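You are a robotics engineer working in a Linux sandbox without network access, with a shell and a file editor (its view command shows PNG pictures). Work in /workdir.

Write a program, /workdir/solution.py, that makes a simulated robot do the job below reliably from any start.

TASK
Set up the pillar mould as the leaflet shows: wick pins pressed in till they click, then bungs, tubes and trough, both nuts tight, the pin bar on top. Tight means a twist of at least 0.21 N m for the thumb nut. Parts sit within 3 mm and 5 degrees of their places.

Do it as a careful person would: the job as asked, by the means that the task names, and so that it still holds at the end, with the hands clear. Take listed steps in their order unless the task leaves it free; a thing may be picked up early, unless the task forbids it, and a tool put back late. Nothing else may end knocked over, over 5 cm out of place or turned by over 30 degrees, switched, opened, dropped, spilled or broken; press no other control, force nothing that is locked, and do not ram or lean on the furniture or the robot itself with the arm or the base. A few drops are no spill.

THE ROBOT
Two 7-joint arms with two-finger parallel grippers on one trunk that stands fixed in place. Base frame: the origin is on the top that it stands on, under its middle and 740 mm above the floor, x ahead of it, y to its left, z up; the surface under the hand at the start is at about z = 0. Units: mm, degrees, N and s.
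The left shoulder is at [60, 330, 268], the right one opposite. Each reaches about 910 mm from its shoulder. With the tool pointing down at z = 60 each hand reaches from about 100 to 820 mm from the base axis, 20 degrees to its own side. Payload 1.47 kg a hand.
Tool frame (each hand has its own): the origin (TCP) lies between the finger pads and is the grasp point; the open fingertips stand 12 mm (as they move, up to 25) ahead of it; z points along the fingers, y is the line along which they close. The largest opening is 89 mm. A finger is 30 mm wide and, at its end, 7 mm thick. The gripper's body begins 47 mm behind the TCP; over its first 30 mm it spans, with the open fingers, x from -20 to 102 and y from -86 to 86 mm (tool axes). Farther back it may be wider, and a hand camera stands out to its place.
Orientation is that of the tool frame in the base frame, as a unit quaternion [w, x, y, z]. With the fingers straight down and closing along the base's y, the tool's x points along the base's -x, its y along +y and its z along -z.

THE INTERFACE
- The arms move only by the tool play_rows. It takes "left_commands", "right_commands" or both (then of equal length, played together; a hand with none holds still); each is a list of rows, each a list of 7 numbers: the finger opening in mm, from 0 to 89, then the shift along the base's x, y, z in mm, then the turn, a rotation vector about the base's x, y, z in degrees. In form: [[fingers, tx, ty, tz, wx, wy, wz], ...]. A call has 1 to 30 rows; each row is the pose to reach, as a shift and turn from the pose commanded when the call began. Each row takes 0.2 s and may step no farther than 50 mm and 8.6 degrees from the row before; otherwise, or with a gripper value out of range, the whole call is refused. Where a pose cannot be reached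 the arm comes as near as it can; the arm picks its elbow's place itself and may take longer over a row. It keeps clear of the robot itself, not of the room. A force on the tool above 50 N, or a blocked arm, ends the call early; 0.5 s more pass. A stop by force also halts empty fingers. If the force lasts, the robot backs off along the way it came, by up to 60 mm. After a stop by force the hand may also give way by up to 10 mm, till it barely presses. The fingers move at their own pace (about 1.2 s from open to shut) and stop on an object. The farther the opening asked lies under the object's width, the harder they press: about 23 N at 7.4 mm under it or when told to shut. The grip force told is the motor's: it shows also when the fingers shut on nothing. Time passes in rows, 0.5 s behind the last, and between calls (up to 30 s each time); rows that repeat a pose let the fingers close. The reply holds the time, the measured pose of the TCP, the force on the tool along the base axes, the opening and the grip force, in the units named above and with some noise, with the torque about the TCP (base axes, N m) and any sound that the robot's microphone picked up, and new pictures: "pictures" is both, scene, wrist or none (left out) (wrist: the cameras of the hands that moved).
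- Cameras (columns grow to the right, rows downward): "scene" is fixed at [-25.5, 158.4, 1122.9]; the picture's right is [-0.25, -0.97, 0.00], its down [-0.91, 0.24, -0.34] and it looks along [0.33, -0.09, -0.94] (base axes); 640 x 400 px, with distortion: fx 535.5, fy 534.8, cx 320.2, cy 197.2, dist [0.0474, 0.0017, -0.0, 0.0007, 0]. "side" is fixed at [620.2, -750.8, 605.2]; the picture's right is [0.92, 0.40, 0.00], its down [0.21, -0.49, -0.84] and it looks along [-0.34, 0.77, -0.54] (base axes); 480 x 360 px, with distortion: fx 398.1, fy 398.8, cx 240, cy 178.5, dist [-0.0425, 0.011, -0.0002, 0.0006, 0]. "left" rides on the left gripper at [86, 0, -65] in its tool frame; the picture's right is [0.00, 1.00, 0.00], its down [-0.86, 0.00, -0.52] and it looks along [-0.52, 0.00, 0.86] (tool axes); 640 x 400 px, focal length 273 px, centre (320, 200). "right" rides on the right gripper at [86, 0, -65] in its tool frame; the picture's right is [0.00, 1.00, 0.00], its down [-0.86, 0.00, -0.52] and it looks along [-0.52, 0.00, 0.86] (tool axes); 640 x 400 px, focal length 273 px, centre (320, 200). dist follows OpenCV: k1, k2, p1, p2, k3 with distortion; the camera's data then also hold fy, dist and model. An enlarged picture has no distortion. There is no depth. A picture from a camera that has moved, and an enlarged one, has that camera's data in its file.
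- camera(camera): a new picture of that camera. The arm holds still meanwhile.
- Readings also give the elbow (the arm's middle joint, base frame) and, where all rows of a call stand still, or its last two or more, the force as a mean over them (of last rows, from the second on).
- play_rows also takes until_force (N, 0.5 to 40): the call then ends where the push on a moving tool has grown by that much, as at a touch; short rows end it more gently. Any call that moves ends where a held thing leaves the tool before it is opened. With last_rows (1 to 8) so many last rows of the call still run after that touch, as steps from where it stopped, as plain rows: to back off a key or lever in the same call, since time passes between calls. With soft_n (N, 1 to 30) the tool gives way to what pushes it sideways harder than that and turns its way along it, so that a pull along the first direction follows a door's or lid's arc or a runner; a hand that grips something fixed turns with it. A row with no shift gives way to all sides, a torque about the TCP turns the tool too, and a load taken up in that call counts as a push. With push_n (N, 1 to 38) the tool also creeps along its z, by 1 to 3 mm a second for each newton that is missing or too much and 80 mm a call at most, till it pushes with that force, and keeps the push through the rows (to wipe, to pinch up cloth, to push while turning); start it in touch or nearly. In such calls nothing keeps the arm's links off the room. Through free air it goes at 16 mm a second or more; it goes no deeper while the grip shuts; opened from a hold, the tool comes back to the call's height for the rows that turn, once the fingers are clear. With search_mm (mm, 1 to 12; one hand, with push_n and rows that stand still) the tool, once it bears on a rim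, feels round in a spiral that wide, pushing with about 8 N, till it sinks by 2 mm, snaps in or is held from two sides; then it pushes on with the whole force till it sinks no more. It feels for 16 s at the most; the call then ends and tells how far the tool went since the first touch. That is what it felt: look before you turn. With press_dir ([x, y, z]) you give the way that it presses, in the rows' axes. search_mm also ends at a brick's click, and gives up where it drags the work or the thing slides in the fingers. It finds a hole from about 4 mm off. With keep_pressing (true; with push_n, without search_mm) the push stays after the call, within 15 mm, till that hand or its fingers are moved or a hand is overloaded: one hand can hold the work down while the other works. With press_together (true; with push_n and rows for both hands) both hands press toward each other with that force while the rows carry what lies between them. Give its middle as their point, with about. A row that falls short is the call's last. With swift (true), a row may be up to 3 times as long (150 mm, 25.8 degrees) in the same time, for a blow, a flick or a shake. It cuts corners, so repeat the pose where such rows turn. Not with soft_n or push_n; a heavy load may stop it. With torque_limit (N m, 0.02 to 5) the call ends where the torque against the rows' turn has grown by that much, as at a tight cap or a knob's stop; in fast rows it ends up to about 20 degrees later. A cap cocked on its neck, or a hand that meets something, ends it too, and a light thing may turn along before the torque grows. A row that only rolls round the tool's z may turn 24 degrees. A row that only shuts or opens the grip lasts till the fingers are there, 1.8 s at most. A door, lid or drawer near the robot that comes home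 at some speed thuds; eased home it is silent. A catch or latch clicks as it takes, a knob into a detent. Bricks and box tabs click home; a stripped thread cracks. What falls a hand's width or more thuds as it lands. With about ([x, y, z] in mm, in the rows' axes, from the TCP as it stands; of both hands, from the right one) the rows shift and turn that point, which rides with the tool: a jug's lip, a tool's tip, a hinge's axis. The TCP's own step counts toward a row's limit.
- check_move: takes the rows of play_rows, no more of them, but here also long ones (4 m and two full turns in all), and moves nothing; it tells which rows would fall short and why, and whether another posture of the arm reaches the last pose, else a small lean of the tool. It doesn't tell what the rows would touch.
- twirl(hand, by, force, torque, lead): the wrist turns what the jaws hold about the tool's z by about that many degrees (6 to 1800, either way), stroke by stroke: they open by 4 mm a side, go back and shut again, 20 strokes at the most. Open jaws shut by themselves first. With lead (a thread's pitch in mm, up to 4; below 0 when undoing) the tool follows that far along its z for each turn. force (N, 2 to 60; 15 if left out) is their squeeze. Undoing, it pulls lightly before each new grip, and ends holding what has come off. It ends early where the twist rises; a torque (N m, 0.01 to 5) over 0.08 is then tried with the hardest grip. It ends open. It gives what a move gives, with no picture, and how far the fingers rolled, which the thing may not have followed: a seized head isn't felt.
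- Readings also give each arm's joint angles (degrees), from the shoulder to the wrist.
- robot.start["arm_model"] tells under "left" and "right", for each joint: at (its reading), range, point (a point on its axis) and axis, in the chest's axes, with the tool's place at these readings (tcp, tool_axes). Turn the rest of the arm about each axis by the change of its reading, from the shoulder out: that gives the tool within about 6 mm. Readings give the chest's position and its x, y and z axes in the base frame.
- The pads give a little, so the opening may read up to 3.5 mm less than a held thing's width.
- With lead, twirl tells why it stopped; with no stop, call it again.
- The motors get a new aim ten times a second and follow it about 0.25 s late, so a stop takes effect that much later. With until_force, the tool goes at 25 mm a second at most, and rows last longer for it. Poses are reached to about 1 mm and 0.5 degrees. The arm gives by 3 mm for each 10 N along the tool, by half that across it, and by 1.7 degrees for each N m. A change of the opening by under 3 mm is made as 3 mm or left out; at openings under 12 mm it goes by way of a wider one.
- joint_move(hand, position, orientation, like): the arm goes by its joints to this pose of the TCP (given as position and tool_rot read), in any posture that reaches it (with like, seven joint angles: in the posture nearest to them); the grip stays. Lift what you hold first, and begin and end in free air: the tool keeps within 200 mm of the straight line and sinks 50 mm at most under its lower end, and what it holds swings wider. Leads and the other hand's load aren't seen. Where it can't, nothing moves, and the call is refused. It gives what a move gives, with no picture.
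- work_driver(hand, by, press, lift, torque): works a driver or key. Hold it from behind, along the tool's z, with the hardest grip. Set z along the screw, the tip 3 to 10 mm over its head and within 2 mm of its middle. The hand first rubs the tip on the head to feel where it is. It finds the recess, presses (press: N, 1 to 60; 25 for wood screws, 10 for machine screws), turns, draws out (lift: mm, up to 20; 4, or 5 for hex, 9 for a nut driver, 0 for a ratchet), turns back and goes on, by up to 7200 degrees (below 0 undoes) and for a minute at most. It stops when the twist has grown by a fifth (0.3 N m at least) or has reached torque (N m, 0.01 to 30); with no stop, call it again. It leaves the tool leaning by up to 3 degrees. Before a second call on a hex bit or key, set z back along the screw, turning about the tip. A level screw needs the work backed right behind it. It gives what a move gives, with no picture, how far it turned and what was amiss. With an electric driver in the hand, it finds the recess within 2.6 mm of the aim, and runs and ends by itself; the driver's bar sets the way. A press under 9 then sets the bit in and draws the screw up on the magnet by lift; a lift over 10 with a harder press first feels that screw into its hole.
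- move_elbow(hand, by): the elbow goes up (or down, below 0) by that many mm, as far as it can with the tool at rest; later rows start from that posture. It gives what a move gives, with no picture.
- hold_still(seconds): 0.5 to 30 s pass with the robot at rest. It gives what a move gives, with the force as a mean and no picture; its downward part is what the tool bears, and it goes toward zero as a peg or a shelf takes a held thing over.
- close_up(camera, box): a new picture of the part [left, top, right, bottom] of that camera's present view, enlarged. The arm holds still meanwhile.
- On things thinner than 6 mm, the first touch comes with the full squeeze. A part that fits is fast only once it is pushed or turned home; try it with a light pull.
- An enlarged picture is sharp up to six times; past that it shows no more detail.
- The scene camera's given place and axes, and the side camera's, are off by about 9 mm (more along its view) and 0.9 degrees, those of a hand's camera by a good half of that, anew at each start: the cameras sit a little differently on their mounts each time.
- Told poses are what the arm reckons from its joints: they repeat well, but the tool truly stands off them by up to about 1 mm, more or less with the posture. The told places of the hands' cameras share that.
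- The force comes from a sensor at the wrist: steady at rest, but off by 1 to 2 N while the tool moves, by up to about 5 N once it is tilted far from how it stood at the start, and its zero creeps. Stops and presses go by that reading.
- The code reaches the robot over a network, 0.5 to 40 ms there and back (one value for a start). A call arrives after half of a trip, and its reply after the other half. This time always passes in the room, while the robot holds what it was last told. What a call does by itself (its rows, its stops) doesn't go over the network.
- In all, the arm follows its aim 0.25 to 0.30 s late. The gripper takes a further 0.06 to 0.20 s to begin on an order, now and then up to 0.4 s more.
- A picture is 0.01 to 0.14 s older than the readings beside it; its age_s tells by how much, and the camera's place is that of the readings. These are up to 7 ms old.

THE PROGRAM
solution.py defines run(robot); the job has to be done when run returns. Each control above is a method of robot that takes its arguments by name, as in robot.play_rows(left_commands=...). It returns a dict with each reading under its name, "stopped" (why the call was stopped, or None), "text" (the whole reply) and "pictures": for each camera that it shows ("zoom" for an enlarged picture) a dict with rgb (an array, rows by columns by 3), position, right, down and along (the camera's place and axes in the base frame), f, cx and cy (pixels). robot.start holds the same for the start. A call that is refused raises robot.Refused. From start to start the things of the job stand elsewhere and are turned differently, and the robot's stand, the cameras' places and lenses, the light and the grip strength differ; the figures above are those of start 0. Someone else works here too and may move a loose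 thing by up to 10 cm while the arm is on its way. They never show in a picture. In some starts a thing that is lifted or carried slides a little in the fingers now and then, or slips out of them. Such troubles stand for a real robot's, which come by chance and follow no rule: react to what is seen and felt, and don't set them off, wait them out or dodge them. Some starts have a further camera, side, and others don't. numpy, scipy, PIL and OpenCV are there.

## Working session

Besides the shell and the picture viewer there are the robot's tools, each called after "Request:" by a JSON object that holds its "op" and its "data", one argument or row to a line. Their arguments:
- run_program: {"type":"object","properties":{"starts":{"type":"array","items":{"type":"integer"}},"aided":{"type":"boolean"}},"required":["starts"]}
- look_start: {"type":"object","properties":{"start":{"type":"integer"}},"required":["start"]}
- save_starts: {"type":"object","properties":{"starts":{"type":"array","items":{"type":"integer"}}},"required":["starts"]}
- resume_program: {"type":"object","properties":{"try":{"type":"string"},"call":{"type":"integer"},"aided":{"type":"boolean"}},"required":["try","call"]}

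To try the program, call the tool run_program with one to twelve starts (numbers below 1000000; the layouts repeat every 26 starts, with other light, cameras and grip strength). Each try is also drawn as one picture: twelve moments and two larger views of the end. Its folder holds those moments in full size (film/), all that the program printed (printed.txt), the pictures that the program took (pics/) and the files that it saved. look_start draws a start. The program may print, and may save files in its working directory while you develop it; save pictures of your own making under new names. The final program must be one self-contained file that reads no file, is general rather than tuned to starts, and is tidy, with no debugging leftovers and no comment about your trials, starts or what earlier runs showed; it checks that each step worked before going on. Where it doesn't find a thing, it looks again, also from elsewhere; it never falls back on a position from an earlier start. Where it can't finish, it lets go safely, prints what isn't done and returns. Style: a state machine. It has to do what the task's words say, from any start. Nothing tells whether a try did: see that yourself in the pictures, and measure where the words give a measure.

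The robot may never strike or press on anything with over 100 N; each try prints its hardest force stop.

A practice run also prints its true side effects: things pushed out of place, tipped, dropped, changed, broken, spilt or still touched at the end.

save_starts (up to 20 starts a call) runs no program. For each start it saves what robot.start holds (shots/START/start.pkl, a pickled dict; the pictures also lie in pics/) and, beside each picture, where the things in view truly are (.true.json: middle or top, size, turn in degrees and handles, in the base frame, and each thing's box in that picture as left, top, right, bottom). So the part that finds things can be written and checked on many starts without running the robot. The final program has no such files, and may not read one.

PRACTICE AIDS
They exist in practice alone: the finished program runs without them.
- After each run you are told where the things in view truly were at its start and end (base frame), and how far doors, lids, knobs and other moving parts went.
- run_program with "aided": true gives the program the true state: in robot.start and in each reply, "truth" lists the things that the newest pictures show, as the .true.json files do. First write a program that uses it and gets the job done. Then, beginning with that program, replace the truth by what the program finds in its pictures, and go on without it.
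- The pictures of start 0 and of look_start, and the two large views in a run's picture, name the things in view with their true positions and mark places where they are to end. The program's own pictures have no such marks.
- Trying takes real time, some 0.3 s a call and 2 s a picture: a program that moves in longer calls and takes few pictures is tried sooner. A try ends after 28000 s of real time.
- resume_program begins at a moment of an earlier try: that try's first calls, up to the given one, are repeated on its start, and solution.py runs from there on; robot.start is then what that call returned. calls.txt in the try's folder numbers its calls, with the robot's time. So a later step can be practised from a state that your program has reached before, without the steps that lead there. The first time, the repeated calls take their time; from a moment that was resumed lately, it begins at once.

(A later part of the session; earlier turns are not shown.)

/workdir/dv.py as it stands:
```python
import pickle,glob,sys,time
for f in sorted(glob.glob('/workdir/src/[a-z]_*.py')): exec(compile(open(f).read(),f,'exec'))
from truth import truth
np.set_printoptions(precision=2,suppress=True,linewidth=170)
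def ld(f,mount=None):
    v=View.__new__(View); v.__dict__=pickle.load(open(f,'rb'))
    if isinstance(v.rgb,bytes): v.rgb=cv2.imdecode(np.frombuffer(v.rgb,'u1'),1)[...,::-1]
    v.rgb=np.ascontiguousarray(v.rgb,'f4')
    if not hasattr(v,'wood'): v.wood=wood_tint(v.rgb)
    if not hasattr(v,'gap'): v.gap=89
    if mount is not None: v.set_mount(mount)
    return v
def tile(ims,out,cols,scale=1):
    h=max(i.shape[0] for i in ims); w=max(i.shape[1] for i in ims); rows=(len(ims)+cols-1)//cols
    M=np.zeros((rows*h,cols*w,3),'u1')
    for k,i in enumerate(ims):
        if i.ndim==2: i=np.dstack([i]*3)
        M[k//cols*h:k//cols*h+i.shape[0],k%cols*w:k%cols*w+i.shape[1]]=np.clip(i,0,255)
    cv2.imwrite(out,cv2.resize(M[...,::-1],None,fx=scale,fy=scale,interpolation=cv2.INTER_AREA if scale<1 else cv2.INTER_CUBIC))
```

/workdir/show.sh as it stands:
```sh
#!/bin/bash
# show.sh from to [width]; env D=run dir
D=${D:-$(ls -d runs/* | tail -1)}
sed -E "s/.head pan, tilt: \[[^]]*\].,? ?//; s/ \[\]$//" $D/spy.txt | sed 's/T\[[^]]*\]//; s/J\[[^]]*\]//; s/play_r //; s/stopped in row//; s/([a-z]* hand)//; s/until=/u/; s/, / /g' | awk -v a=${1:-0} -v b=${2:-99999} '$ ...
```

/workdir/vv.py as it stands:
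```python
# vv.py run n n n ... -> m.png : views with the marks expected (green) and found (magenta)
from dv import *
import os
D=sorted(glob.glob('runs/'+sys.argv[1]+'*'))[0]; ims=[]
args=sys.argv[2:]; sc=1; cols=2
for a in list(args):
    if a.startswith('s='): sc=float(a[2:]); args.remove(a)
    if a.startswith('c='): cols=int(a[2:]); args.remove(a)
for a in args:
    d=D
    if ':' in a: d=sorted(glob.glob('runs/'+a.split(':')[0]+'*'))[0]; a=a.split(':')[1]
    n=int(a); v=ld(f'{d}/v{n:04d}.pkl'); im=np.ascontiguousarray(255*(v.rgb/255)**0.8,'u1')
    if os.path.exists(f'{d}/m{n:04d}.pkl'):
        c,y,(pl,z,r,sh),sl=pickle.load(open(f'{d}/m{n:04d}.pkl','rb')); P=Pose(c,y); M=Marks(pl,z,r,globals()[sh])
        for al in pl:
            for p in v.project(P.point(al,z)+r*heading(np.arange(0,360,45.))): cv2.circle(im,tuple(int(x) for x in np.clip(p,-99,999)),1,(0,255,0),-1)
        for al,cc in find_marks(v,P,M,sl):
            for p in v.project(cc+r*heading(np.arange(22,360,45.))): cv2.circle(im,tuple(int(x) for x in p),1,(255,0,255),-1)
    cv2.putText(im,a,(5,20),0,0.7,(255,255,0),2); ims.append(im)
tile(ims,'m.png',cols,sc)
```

```bash
cd /workdir && D=runs/051_start94 ./show.sh 726 800 190 | grep -v -E "hold_s|NOTE pt" ; python3 vv.py 051_start94 735 739 746 750 c=2 s=1
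```

```text
726 l t1153.6 [285.1 56.6 284.2] F[0.2 -0.6 -0.1]  g47.5 
   # > let_go -> choose
   # PLAN trough 0.0 left (183.0 137.0 0 92.5) lean 0.0 yaw 92 90 room 9.7 spot None real 1484 Plan end 0
   # > choose -> approach
727 joint_ l t1154.9 [216.0 87.0 284.8] F[0.3 -0.3 0.2]  g47.5 
729 l t1157.0 [183.3 136.9 284.7] F[0.4 -0.6 0.5]  g47.5 
730 l t1158.3 [183.3 136.7 284.6] F[0.2 -0.4 0.4]  g60.4 
   # search trough 731 (184.0 138.0 0 90.0)
   # > approach -> grasp
733 l u4.0 t1165.4 [183.3 137.5 136.0] F[0.6 -0.2 0.1]  g60.4 
734 l u4.0 t1169.1 [183.3 137.3 55.6] F[0.1 -0.6 0.2]  g60.4 
   # marks 735 r11.6 -50:-1.1,2.1 0:0.4,2.2 50:2.1,2.3 100:3.6,2.0
736 l u4.0 t1169.9 [183.2 138.9 55.8] F[0.3 -0.4 0.1]  g60.4 
737 l u3 t1172.5 [183.8 139.0 26.2] F[0.3 -0.4 0.3]  g60.4 
738 l t1173.8 [183.6 139.2 26.2] F[-0.1 -1.0 0.4]  g52.0 
   # > grasp -> lift
   # marks 739 r11.6 -50:-1.7,0.2 0:-1.0,0.5 50:-0.1,0.7
740 l t1175.2 [183.5 139.0 56.2] F[0.1 -0.7 -2.1]  g52.0 
741 l t1177.1 [183.1 139.4 284.9] F[0.2 -0.5 -2.4]  g52.0 
   # hold [-0.5  0.9 26.2] 359.47
   # > lift -> carry
742 l t1178.0 [159.9 157.4 284.7] F[1.8 -1.1 -2.6]  g52.0 
   # marks 743 r11.6 -50:-0.0,-1.1 0:-0.3,-1.8 50:-0.3,0.5
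   # marks 744 r14 -50:-1.0,-0.1 0:-1.0,-0.3 50:-0.1,-0.0
   # > carry -> feed
745 l t1179.6 [285.4 156.2 284.5] F[0.1 -0.3 -1.9]  g52.0 
746 l t1180.4 [284.9 155.4 285.1] F[0.1 -0.3 -1.9]  g52.0 
747 l u4.0 t1185.3 [284.9 155.7 181.5] F[0.2 -0.7 -2.2]  g52.0 
748 l u4 t1187.4 [284.5 155.7 171.3] F[0.4 -0.4 -2.0]  g52.0  [' 8 : TOUCH']
749 l t1188.2 [284.5 156.2 180.9] F[0.2 -0.4 -1.9]  g52.0 
   # marks 750 r11.6 NONE
   # NOTE slid
751 l t1189.4 [284.3 156.0 284.4] F[0.2 -0.4 -2.2]  g52.0 
   # > feed -> set_down
752 joint_ l t1190.4 [216.7 88.8 285.4] F[0.2 -0.4 -2.4]  g52.0 
754 l t1192.3 [183.8 139.9 284.5] F[0.4 -0.6 -2.0]  g52.0 
756 l u4.0 t1198.9 [183.7 139.8 135.8] F[0.2 -0.3 -2.0]  g52.0 
757 l u4.0 t1201.8 [183.5 139.7 75.7] F[0.3 -0.5 -2.2]  g52.0 
758 l u3 t1207.8 [183.9 139.1 26.1] F[0.0 -0.8 -0.4]  g52.0  [' 27 : TOUCH']
759 l t1209.2 [183.9 139.1 26.1] F[0.6 -0.2 0.4]  g61.6 
760 l t1209.9 [183.3 139.8 56.0] F[0.2 -0.5 0.1]  g61.6 
761 l t1211.6 [183.5 139.1 284.7] F[0.2 -0.9 0.2]  g61.6 
   # > set_down -> choose
   # PLAN trough 0.0 left (182.9 139.6 0 92.2) lean 0.0 yaw 92 89 room 8.9 spot None real 1543 Plan end 0
   # > choose -> approach
762 l t1212.7 [183.8 138.8 284.7] F[0.4 -0.6 0.0]  g61.6 
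   # search trough 763 (183.9 137.6 0 92.5)
   # > approach -> grasp
765 l u4.0 t1219.8 [183.5 138.7 135.7] F[0.1 -0.5 0.4]  g61.6 
766 l u4.0 t1223.6 [183.2 139.5 55.5] F[0.3 -0.6 0.6]  g61.6 
   # marks 767 r11.6 -50:0.4,-0.4 0:0.4,-0.4 50:0.5,-0.1 100:0.5,-0.6
768 l u4.0 t1224.4 [183.3 139.4 55.7] F[0.5 -0.3 0.5]  g61.6 
769 l u3 t1226.9 [183.2 139.3 25.8] F[0.4 -0.4 0.5]  g61.6 
770 l t1228.5 [183.0 139.5 26.0] F[0.4 -0.3 0.2]  g52.0 
   # > grasp -> lift
   # marks 771 r11.6 -50:-1.4,0.4 0:-1.0,0.5 50:-0.7,0.9
772 l t1229.8 [183.4 139.5 55.8] F[0.3 -0.6 -2.1]  g52.0 
773 l t1231.7 [183.3 138.8 284.6] F[0.3 -0.4 -2.0]  g52.0 
   # hold [-0.3  1.  26. ] 359.68
   # > lift -> carry
774 l t1232.6 [159.2 158.0 284.7] F[0.2 -0.3 -1.9]  g52.0 
   # marks 775 r11.6 0:0.0,-0.0 50:-0.2,0.1
   # marks 776 r14 -50:0.4,-0.2 0:-0.1,-0.2 50:0.4,0.1
   # > carry -> feed
777 l t1234.8 [284.2 155.3 285.5] F[0.0 -0.4 -2.3]  g52.0 
778 l t1235.5 [284.2 155.3 285.4] F[0.2 -0.5 -2.2]  g52.0 
779 l u4.0 t1240.3 [284.4 156.0 181.0] F[0.6 -0.5 -2.0]  g52.0 
780 l t1241.0 [284.4 155.9 181.3] F[0.2 -0.6 -2.0]  g52.0 
781 l u4 t1243.5 [284.5 155.6 166.3] F[0.3 -0.1 -0.2]  g52.0  [' 10 : TOUCH']
782 l t1245.0 [285.0 156.7 180.5] F[0.0 -0.4 -2.2]  g52.0 
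   # marks 783 r11.6 0:-0.1,0.4
784 l t1245.8 [285.0 156.6 180.5] F[0.0 -0.2 -2.1]  g52.0 
785 l u4 t1248.3 [285.5 155.9 166.3] F[0.1 -0.2 -0.9]  g52.0  [' 10 : TOUCH']
786 l t1249.1 [285.2 156.4 179.7] F[0.5 -0.6 -2.2]  g52.0 
   # marks 787 r11.6 NONE
   # NOTE slid
788 l t1250.3 [284.8 156.1 284.1] F[0.1 -0.3 -2.1]  g52.0 
   # > feed -> set_down
789 joint_ l t1251.5 [216.1 88.2 284.4] F[0.5 -0.2 -1.9]  g52.0 
791 l t1253.4 [183.4 139.2 284.2] F[0.4 -0.4 -1.8]  g52.0 
793 l u4.0 t1260.0 [183.3 139.5 135.3] F[0.5 -0.2 -2.2]  g52.0 
794 l u4.0 t1262.9 [183.9 139.1 76.4] F[0.1 -0.6 -2.0]  g52.0 
795 l u3 t1268.8 [183.6 139.7 25.9] F[-0.1 -0.8 0.8]  g52.0  [' 27 : TOUCH']
796 l t1270.0 [182.9 138.9 25.8] F[0.4 -0.6 0.2]  g61.6 
797 l t1270.7 [183.5 138.8 56.0] F[0.3 -0.3 -0.2]  g61.6 
798 l t1272.4 [183.0 139.9 285.1] F[0.2 -0.4 -0.1]  g61.6 
   # > set_down -> choose
   # PLAN trough 0.0 left (182.5 139.9 0 91.9) lean 0.0 yaw 92 89 room 9.6 spot None real 1606 Plan end 0
   # > choose -> approach
799 l t1273.5 [183.0 139.7 285.1] F[0.3 -0.3 -0.1]  g61.6 
   # search trough 800 (183.5 137.9 0 92.5)
   # > approach -> graspTraceback (most recent call last):
  File "/workdir/vv.py", line 12, in <module>
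    n=int(a); v=ld(f'{d}/v{n:04d}.pkl'); im=np.ascontiguousarray(255*(v.rgb/255)**0.8,'u1')
                ~~^^^^^^^^^^^^^^^^^^^^^
  File "/workdir/dv.py", line 6, in ld
    v=View.__new__(View); v.__dict__=pickle.load(open(f,'rb'))
                                                 ~~~~^^^^^^^^
FileNotFoundError: [Errno 2] No such file or directory: 'runs/051_start94/v0746.pkl'
```

View /workdir/m.png

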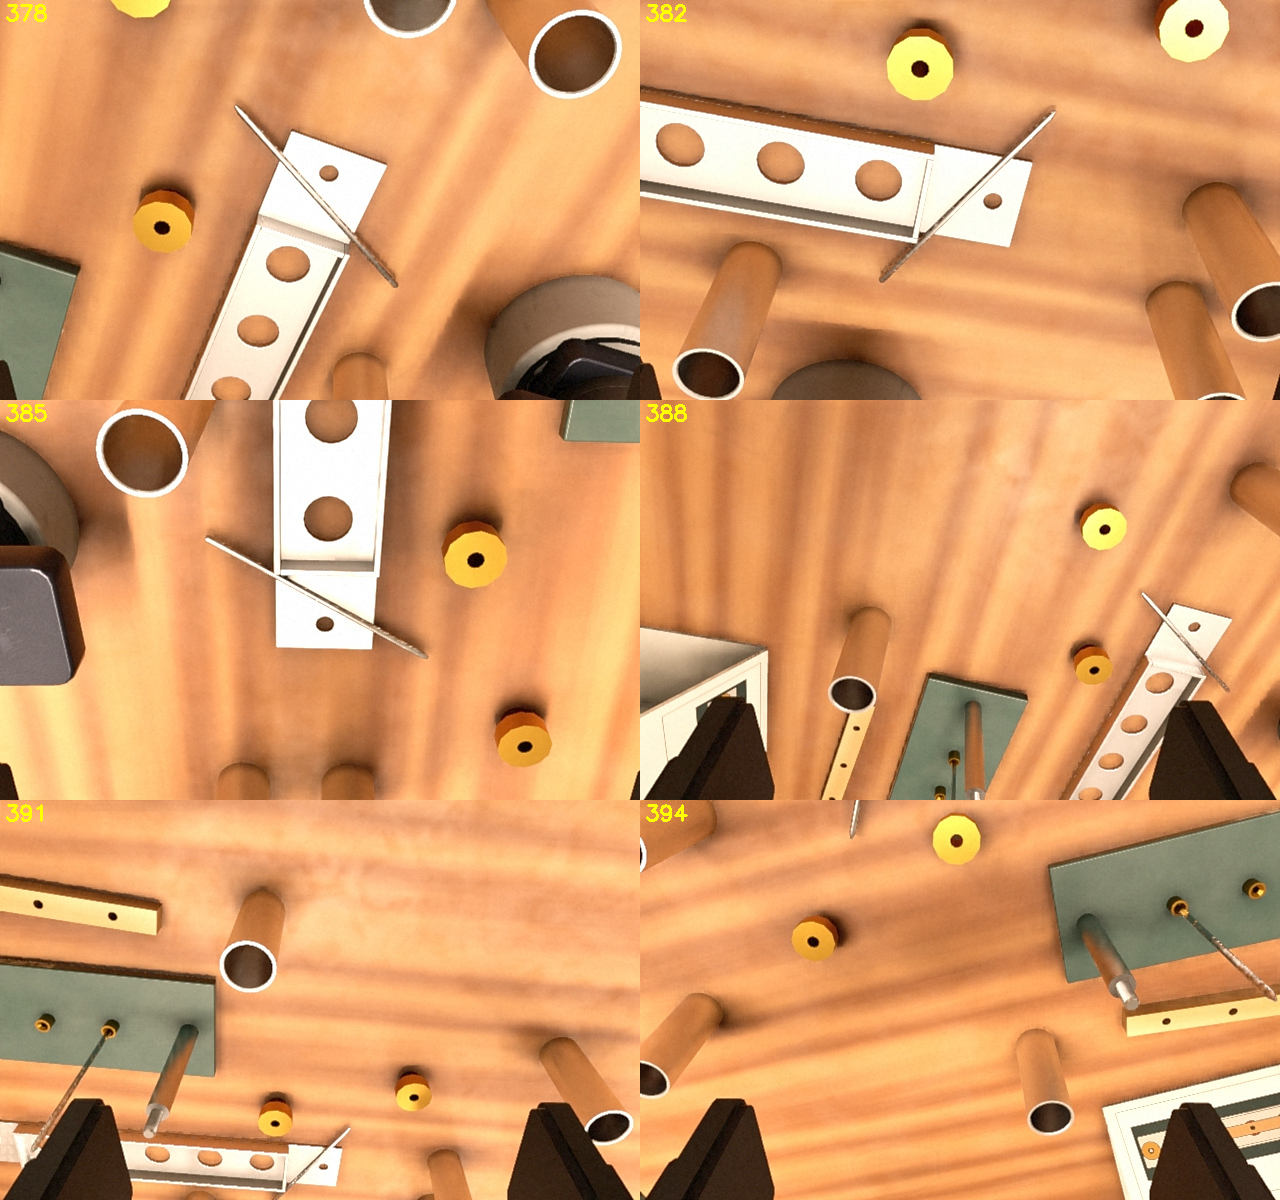

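```bash
cd /workdir && python3 vv.py 051_start94 743 744 750 776 783 787 c=2 s=1
```

```text
(no output)
```

View /workdir/m.png

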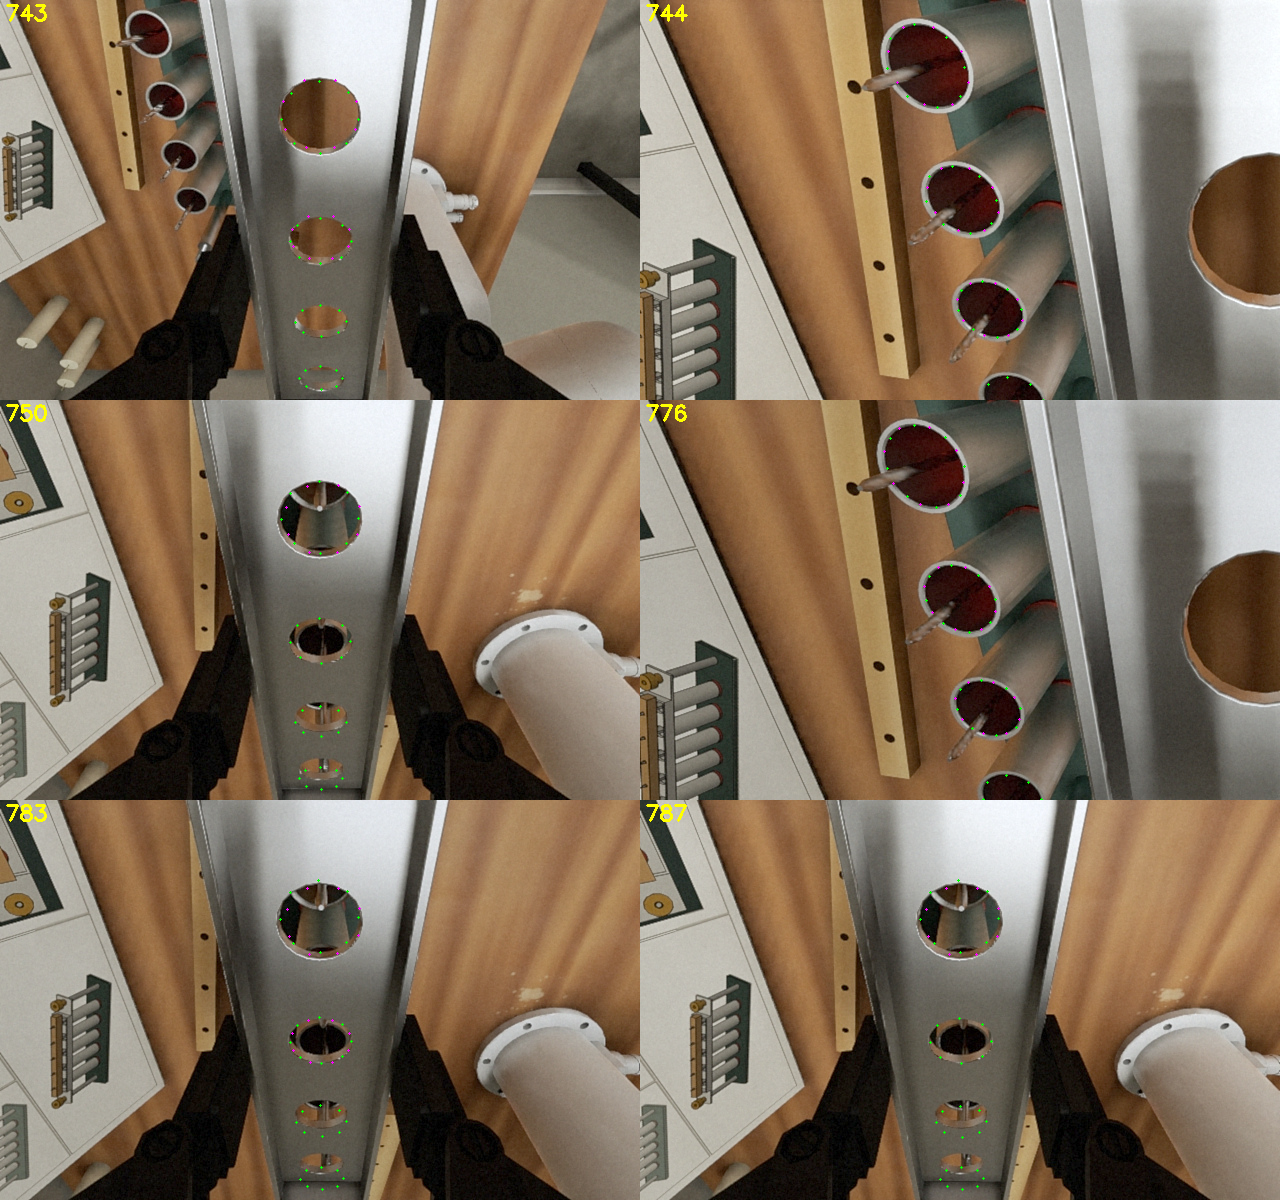

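```bash
cd /workdir; ls; wc -l src/*.py; cat build.sh mkfull.sh mkexp.sh inject.txt; ls runs | tail -30
```

```text
b.sh
base.py
brief.sh
build.sh
dbg.py
dbg2.py
dev.py
dv.py
e1.py
e2.py
ed.py
exp.py
fallen.pkl
inject.txt
kin.py
last_exp.txt
lib.py
m.png
messy.pkl
messy_by_clock.pkl
mkexp.sh
mkfull.sh
mkmulti.sh
mont.py
mounts.pkl
o1.txt
o2.txt
pics
pincases.pkl
pinposes.pkl
q1.png
q13.png
runs
shots
show.sh
snap.py
solution.py
src
src_v1
src_v2
src_v3
start0
t1.py
t10.py
t11.py
t12.py
t13.py
t14.py
t15.py
t16.py
t17.py
t18.py
t19.py
t2.py
t20.py
t21.py
t22.py
t23.py
t24.py
t25.py
t26.py
t27.py
t28.py
t29.py
t3.py
t30.py
t31.py
t32.py
t33.py
t34.py
t35.py
t36.py
t37.py
t38.py
t39.py
t4.py
t40.py
t41.py
t42.py
t43.py
t5.py
t6.py
t7.py
t8.py
t9.py
truth.py
until.txt
vis0.py
vv.py
   212 src/a_geometry.py
   152 src/b_view.py
   111 src/c_find.py
   180 src/c_pose.py
   182 src/d_arm.py
   356 src/e_room.py
   170 src/e_upright.py
   630 src/f_job.py
  1993 total
#!/bin/bash
# build.sh [snapshot.pkl]  -> solution.py with the debugging harness;  build.sh final -> clean
cd /workdir; cat src/[a-z]_*.py > solution.py
[ "$1" = final ] && exit
cat dbg2.py >> solution.py
python3 -c "import sys; print('RESUME =', repr(open(sys.argv[1],'rb').read()) if len(sys.argv)>1 else None)" $1 >> solution.py
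#!/bin/bash
# mkfull.sh < body : an experiment from the start; body defines exp(job)
./build.sh; cat until.txt >> solution.py; tee last_exp.txt >> solution.py; cat >> solution.py <<'F'
def run(robot):
    job=Job(Spy(robot)); exp(job); log('END real %.0f'%(_t.time()-job.robot.t0))
F
#!/bin/bash
# mkexp.sh snapshot.pkl < body : an experiment on top of the program; body defines exp(job)
./build.sh $1; cat until.txt >> solution.py; tee last_exp.txt >> solution.py; cat >> solution.py <<'F'
def run(robot):
    job=Job(Spy(robot)); restore(job,_p.loads(RESUME)); exp(job)
F
import os
START=int(os.getcwd().split('start')[-1]); _rng=np.random.default_rng(START+SEED); DOOM=[None]; CLOCK=[0]
_read=Hand.read
def _read2(self,reply):
    CLOCK[0]=reply['clock']; _read(self,reply)
Hand.read=_read2
_lift=Job.lift
def lift(self):
    left=RATES.get(START,{}); k=self.kind.name; DOOM[0]=None
    if _rng.random()<left.get(k,0): DOOM[0]=CLOCK[0]+6; left[k]*=0.5
    return _lift(self)
Job.lift=lift
def _doomed(name):
    f=getattr(Hand,name)
    def g(self,*a,**k):
        if self.loaded and DOOM[0] and (CLOCK[0]>DOOM[0] or name=='swing'):
            DOOM[0]=None
            if name=='swing': self.move(self.aim+_rng.uniform(0.1,0.85)*(a[0]-self.aim))
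            log('NOTE inject'); self.grip(self.gap+8); raise Slipped
        return f(self,*a,**k)
    setattr(Hand,name,g)
for _n in ('move','swing'): _doomed(_n)
_grip=Hand.grip
def _grip2(self,o):
    DOOM[0]=None; _grip(self,o)
Hand.grip=_grip2
_count=Job.count
def _count2(self,step,most):
    if step.startswith('fitting') and _t.time()-self.robot.t0>CAP: raise Stuck('harness time cap')
    _count(self,step,most)
Job.count=_count2
def exp(job): job.run()
040_start59
041_start64
042_start0
043_start0
044_start0
045_start59
046_start54
047_start1
047_start2
047_start4
048_start28
048_start39
048_start47
049_start70
049_start71
049_start72
049_start73
050_start19
051_start100
051_start101
051_start102
051_start81
051_start85
051_start86
051_start88
051_start90
051_start92
051_start94
051_start95
051_start97
```

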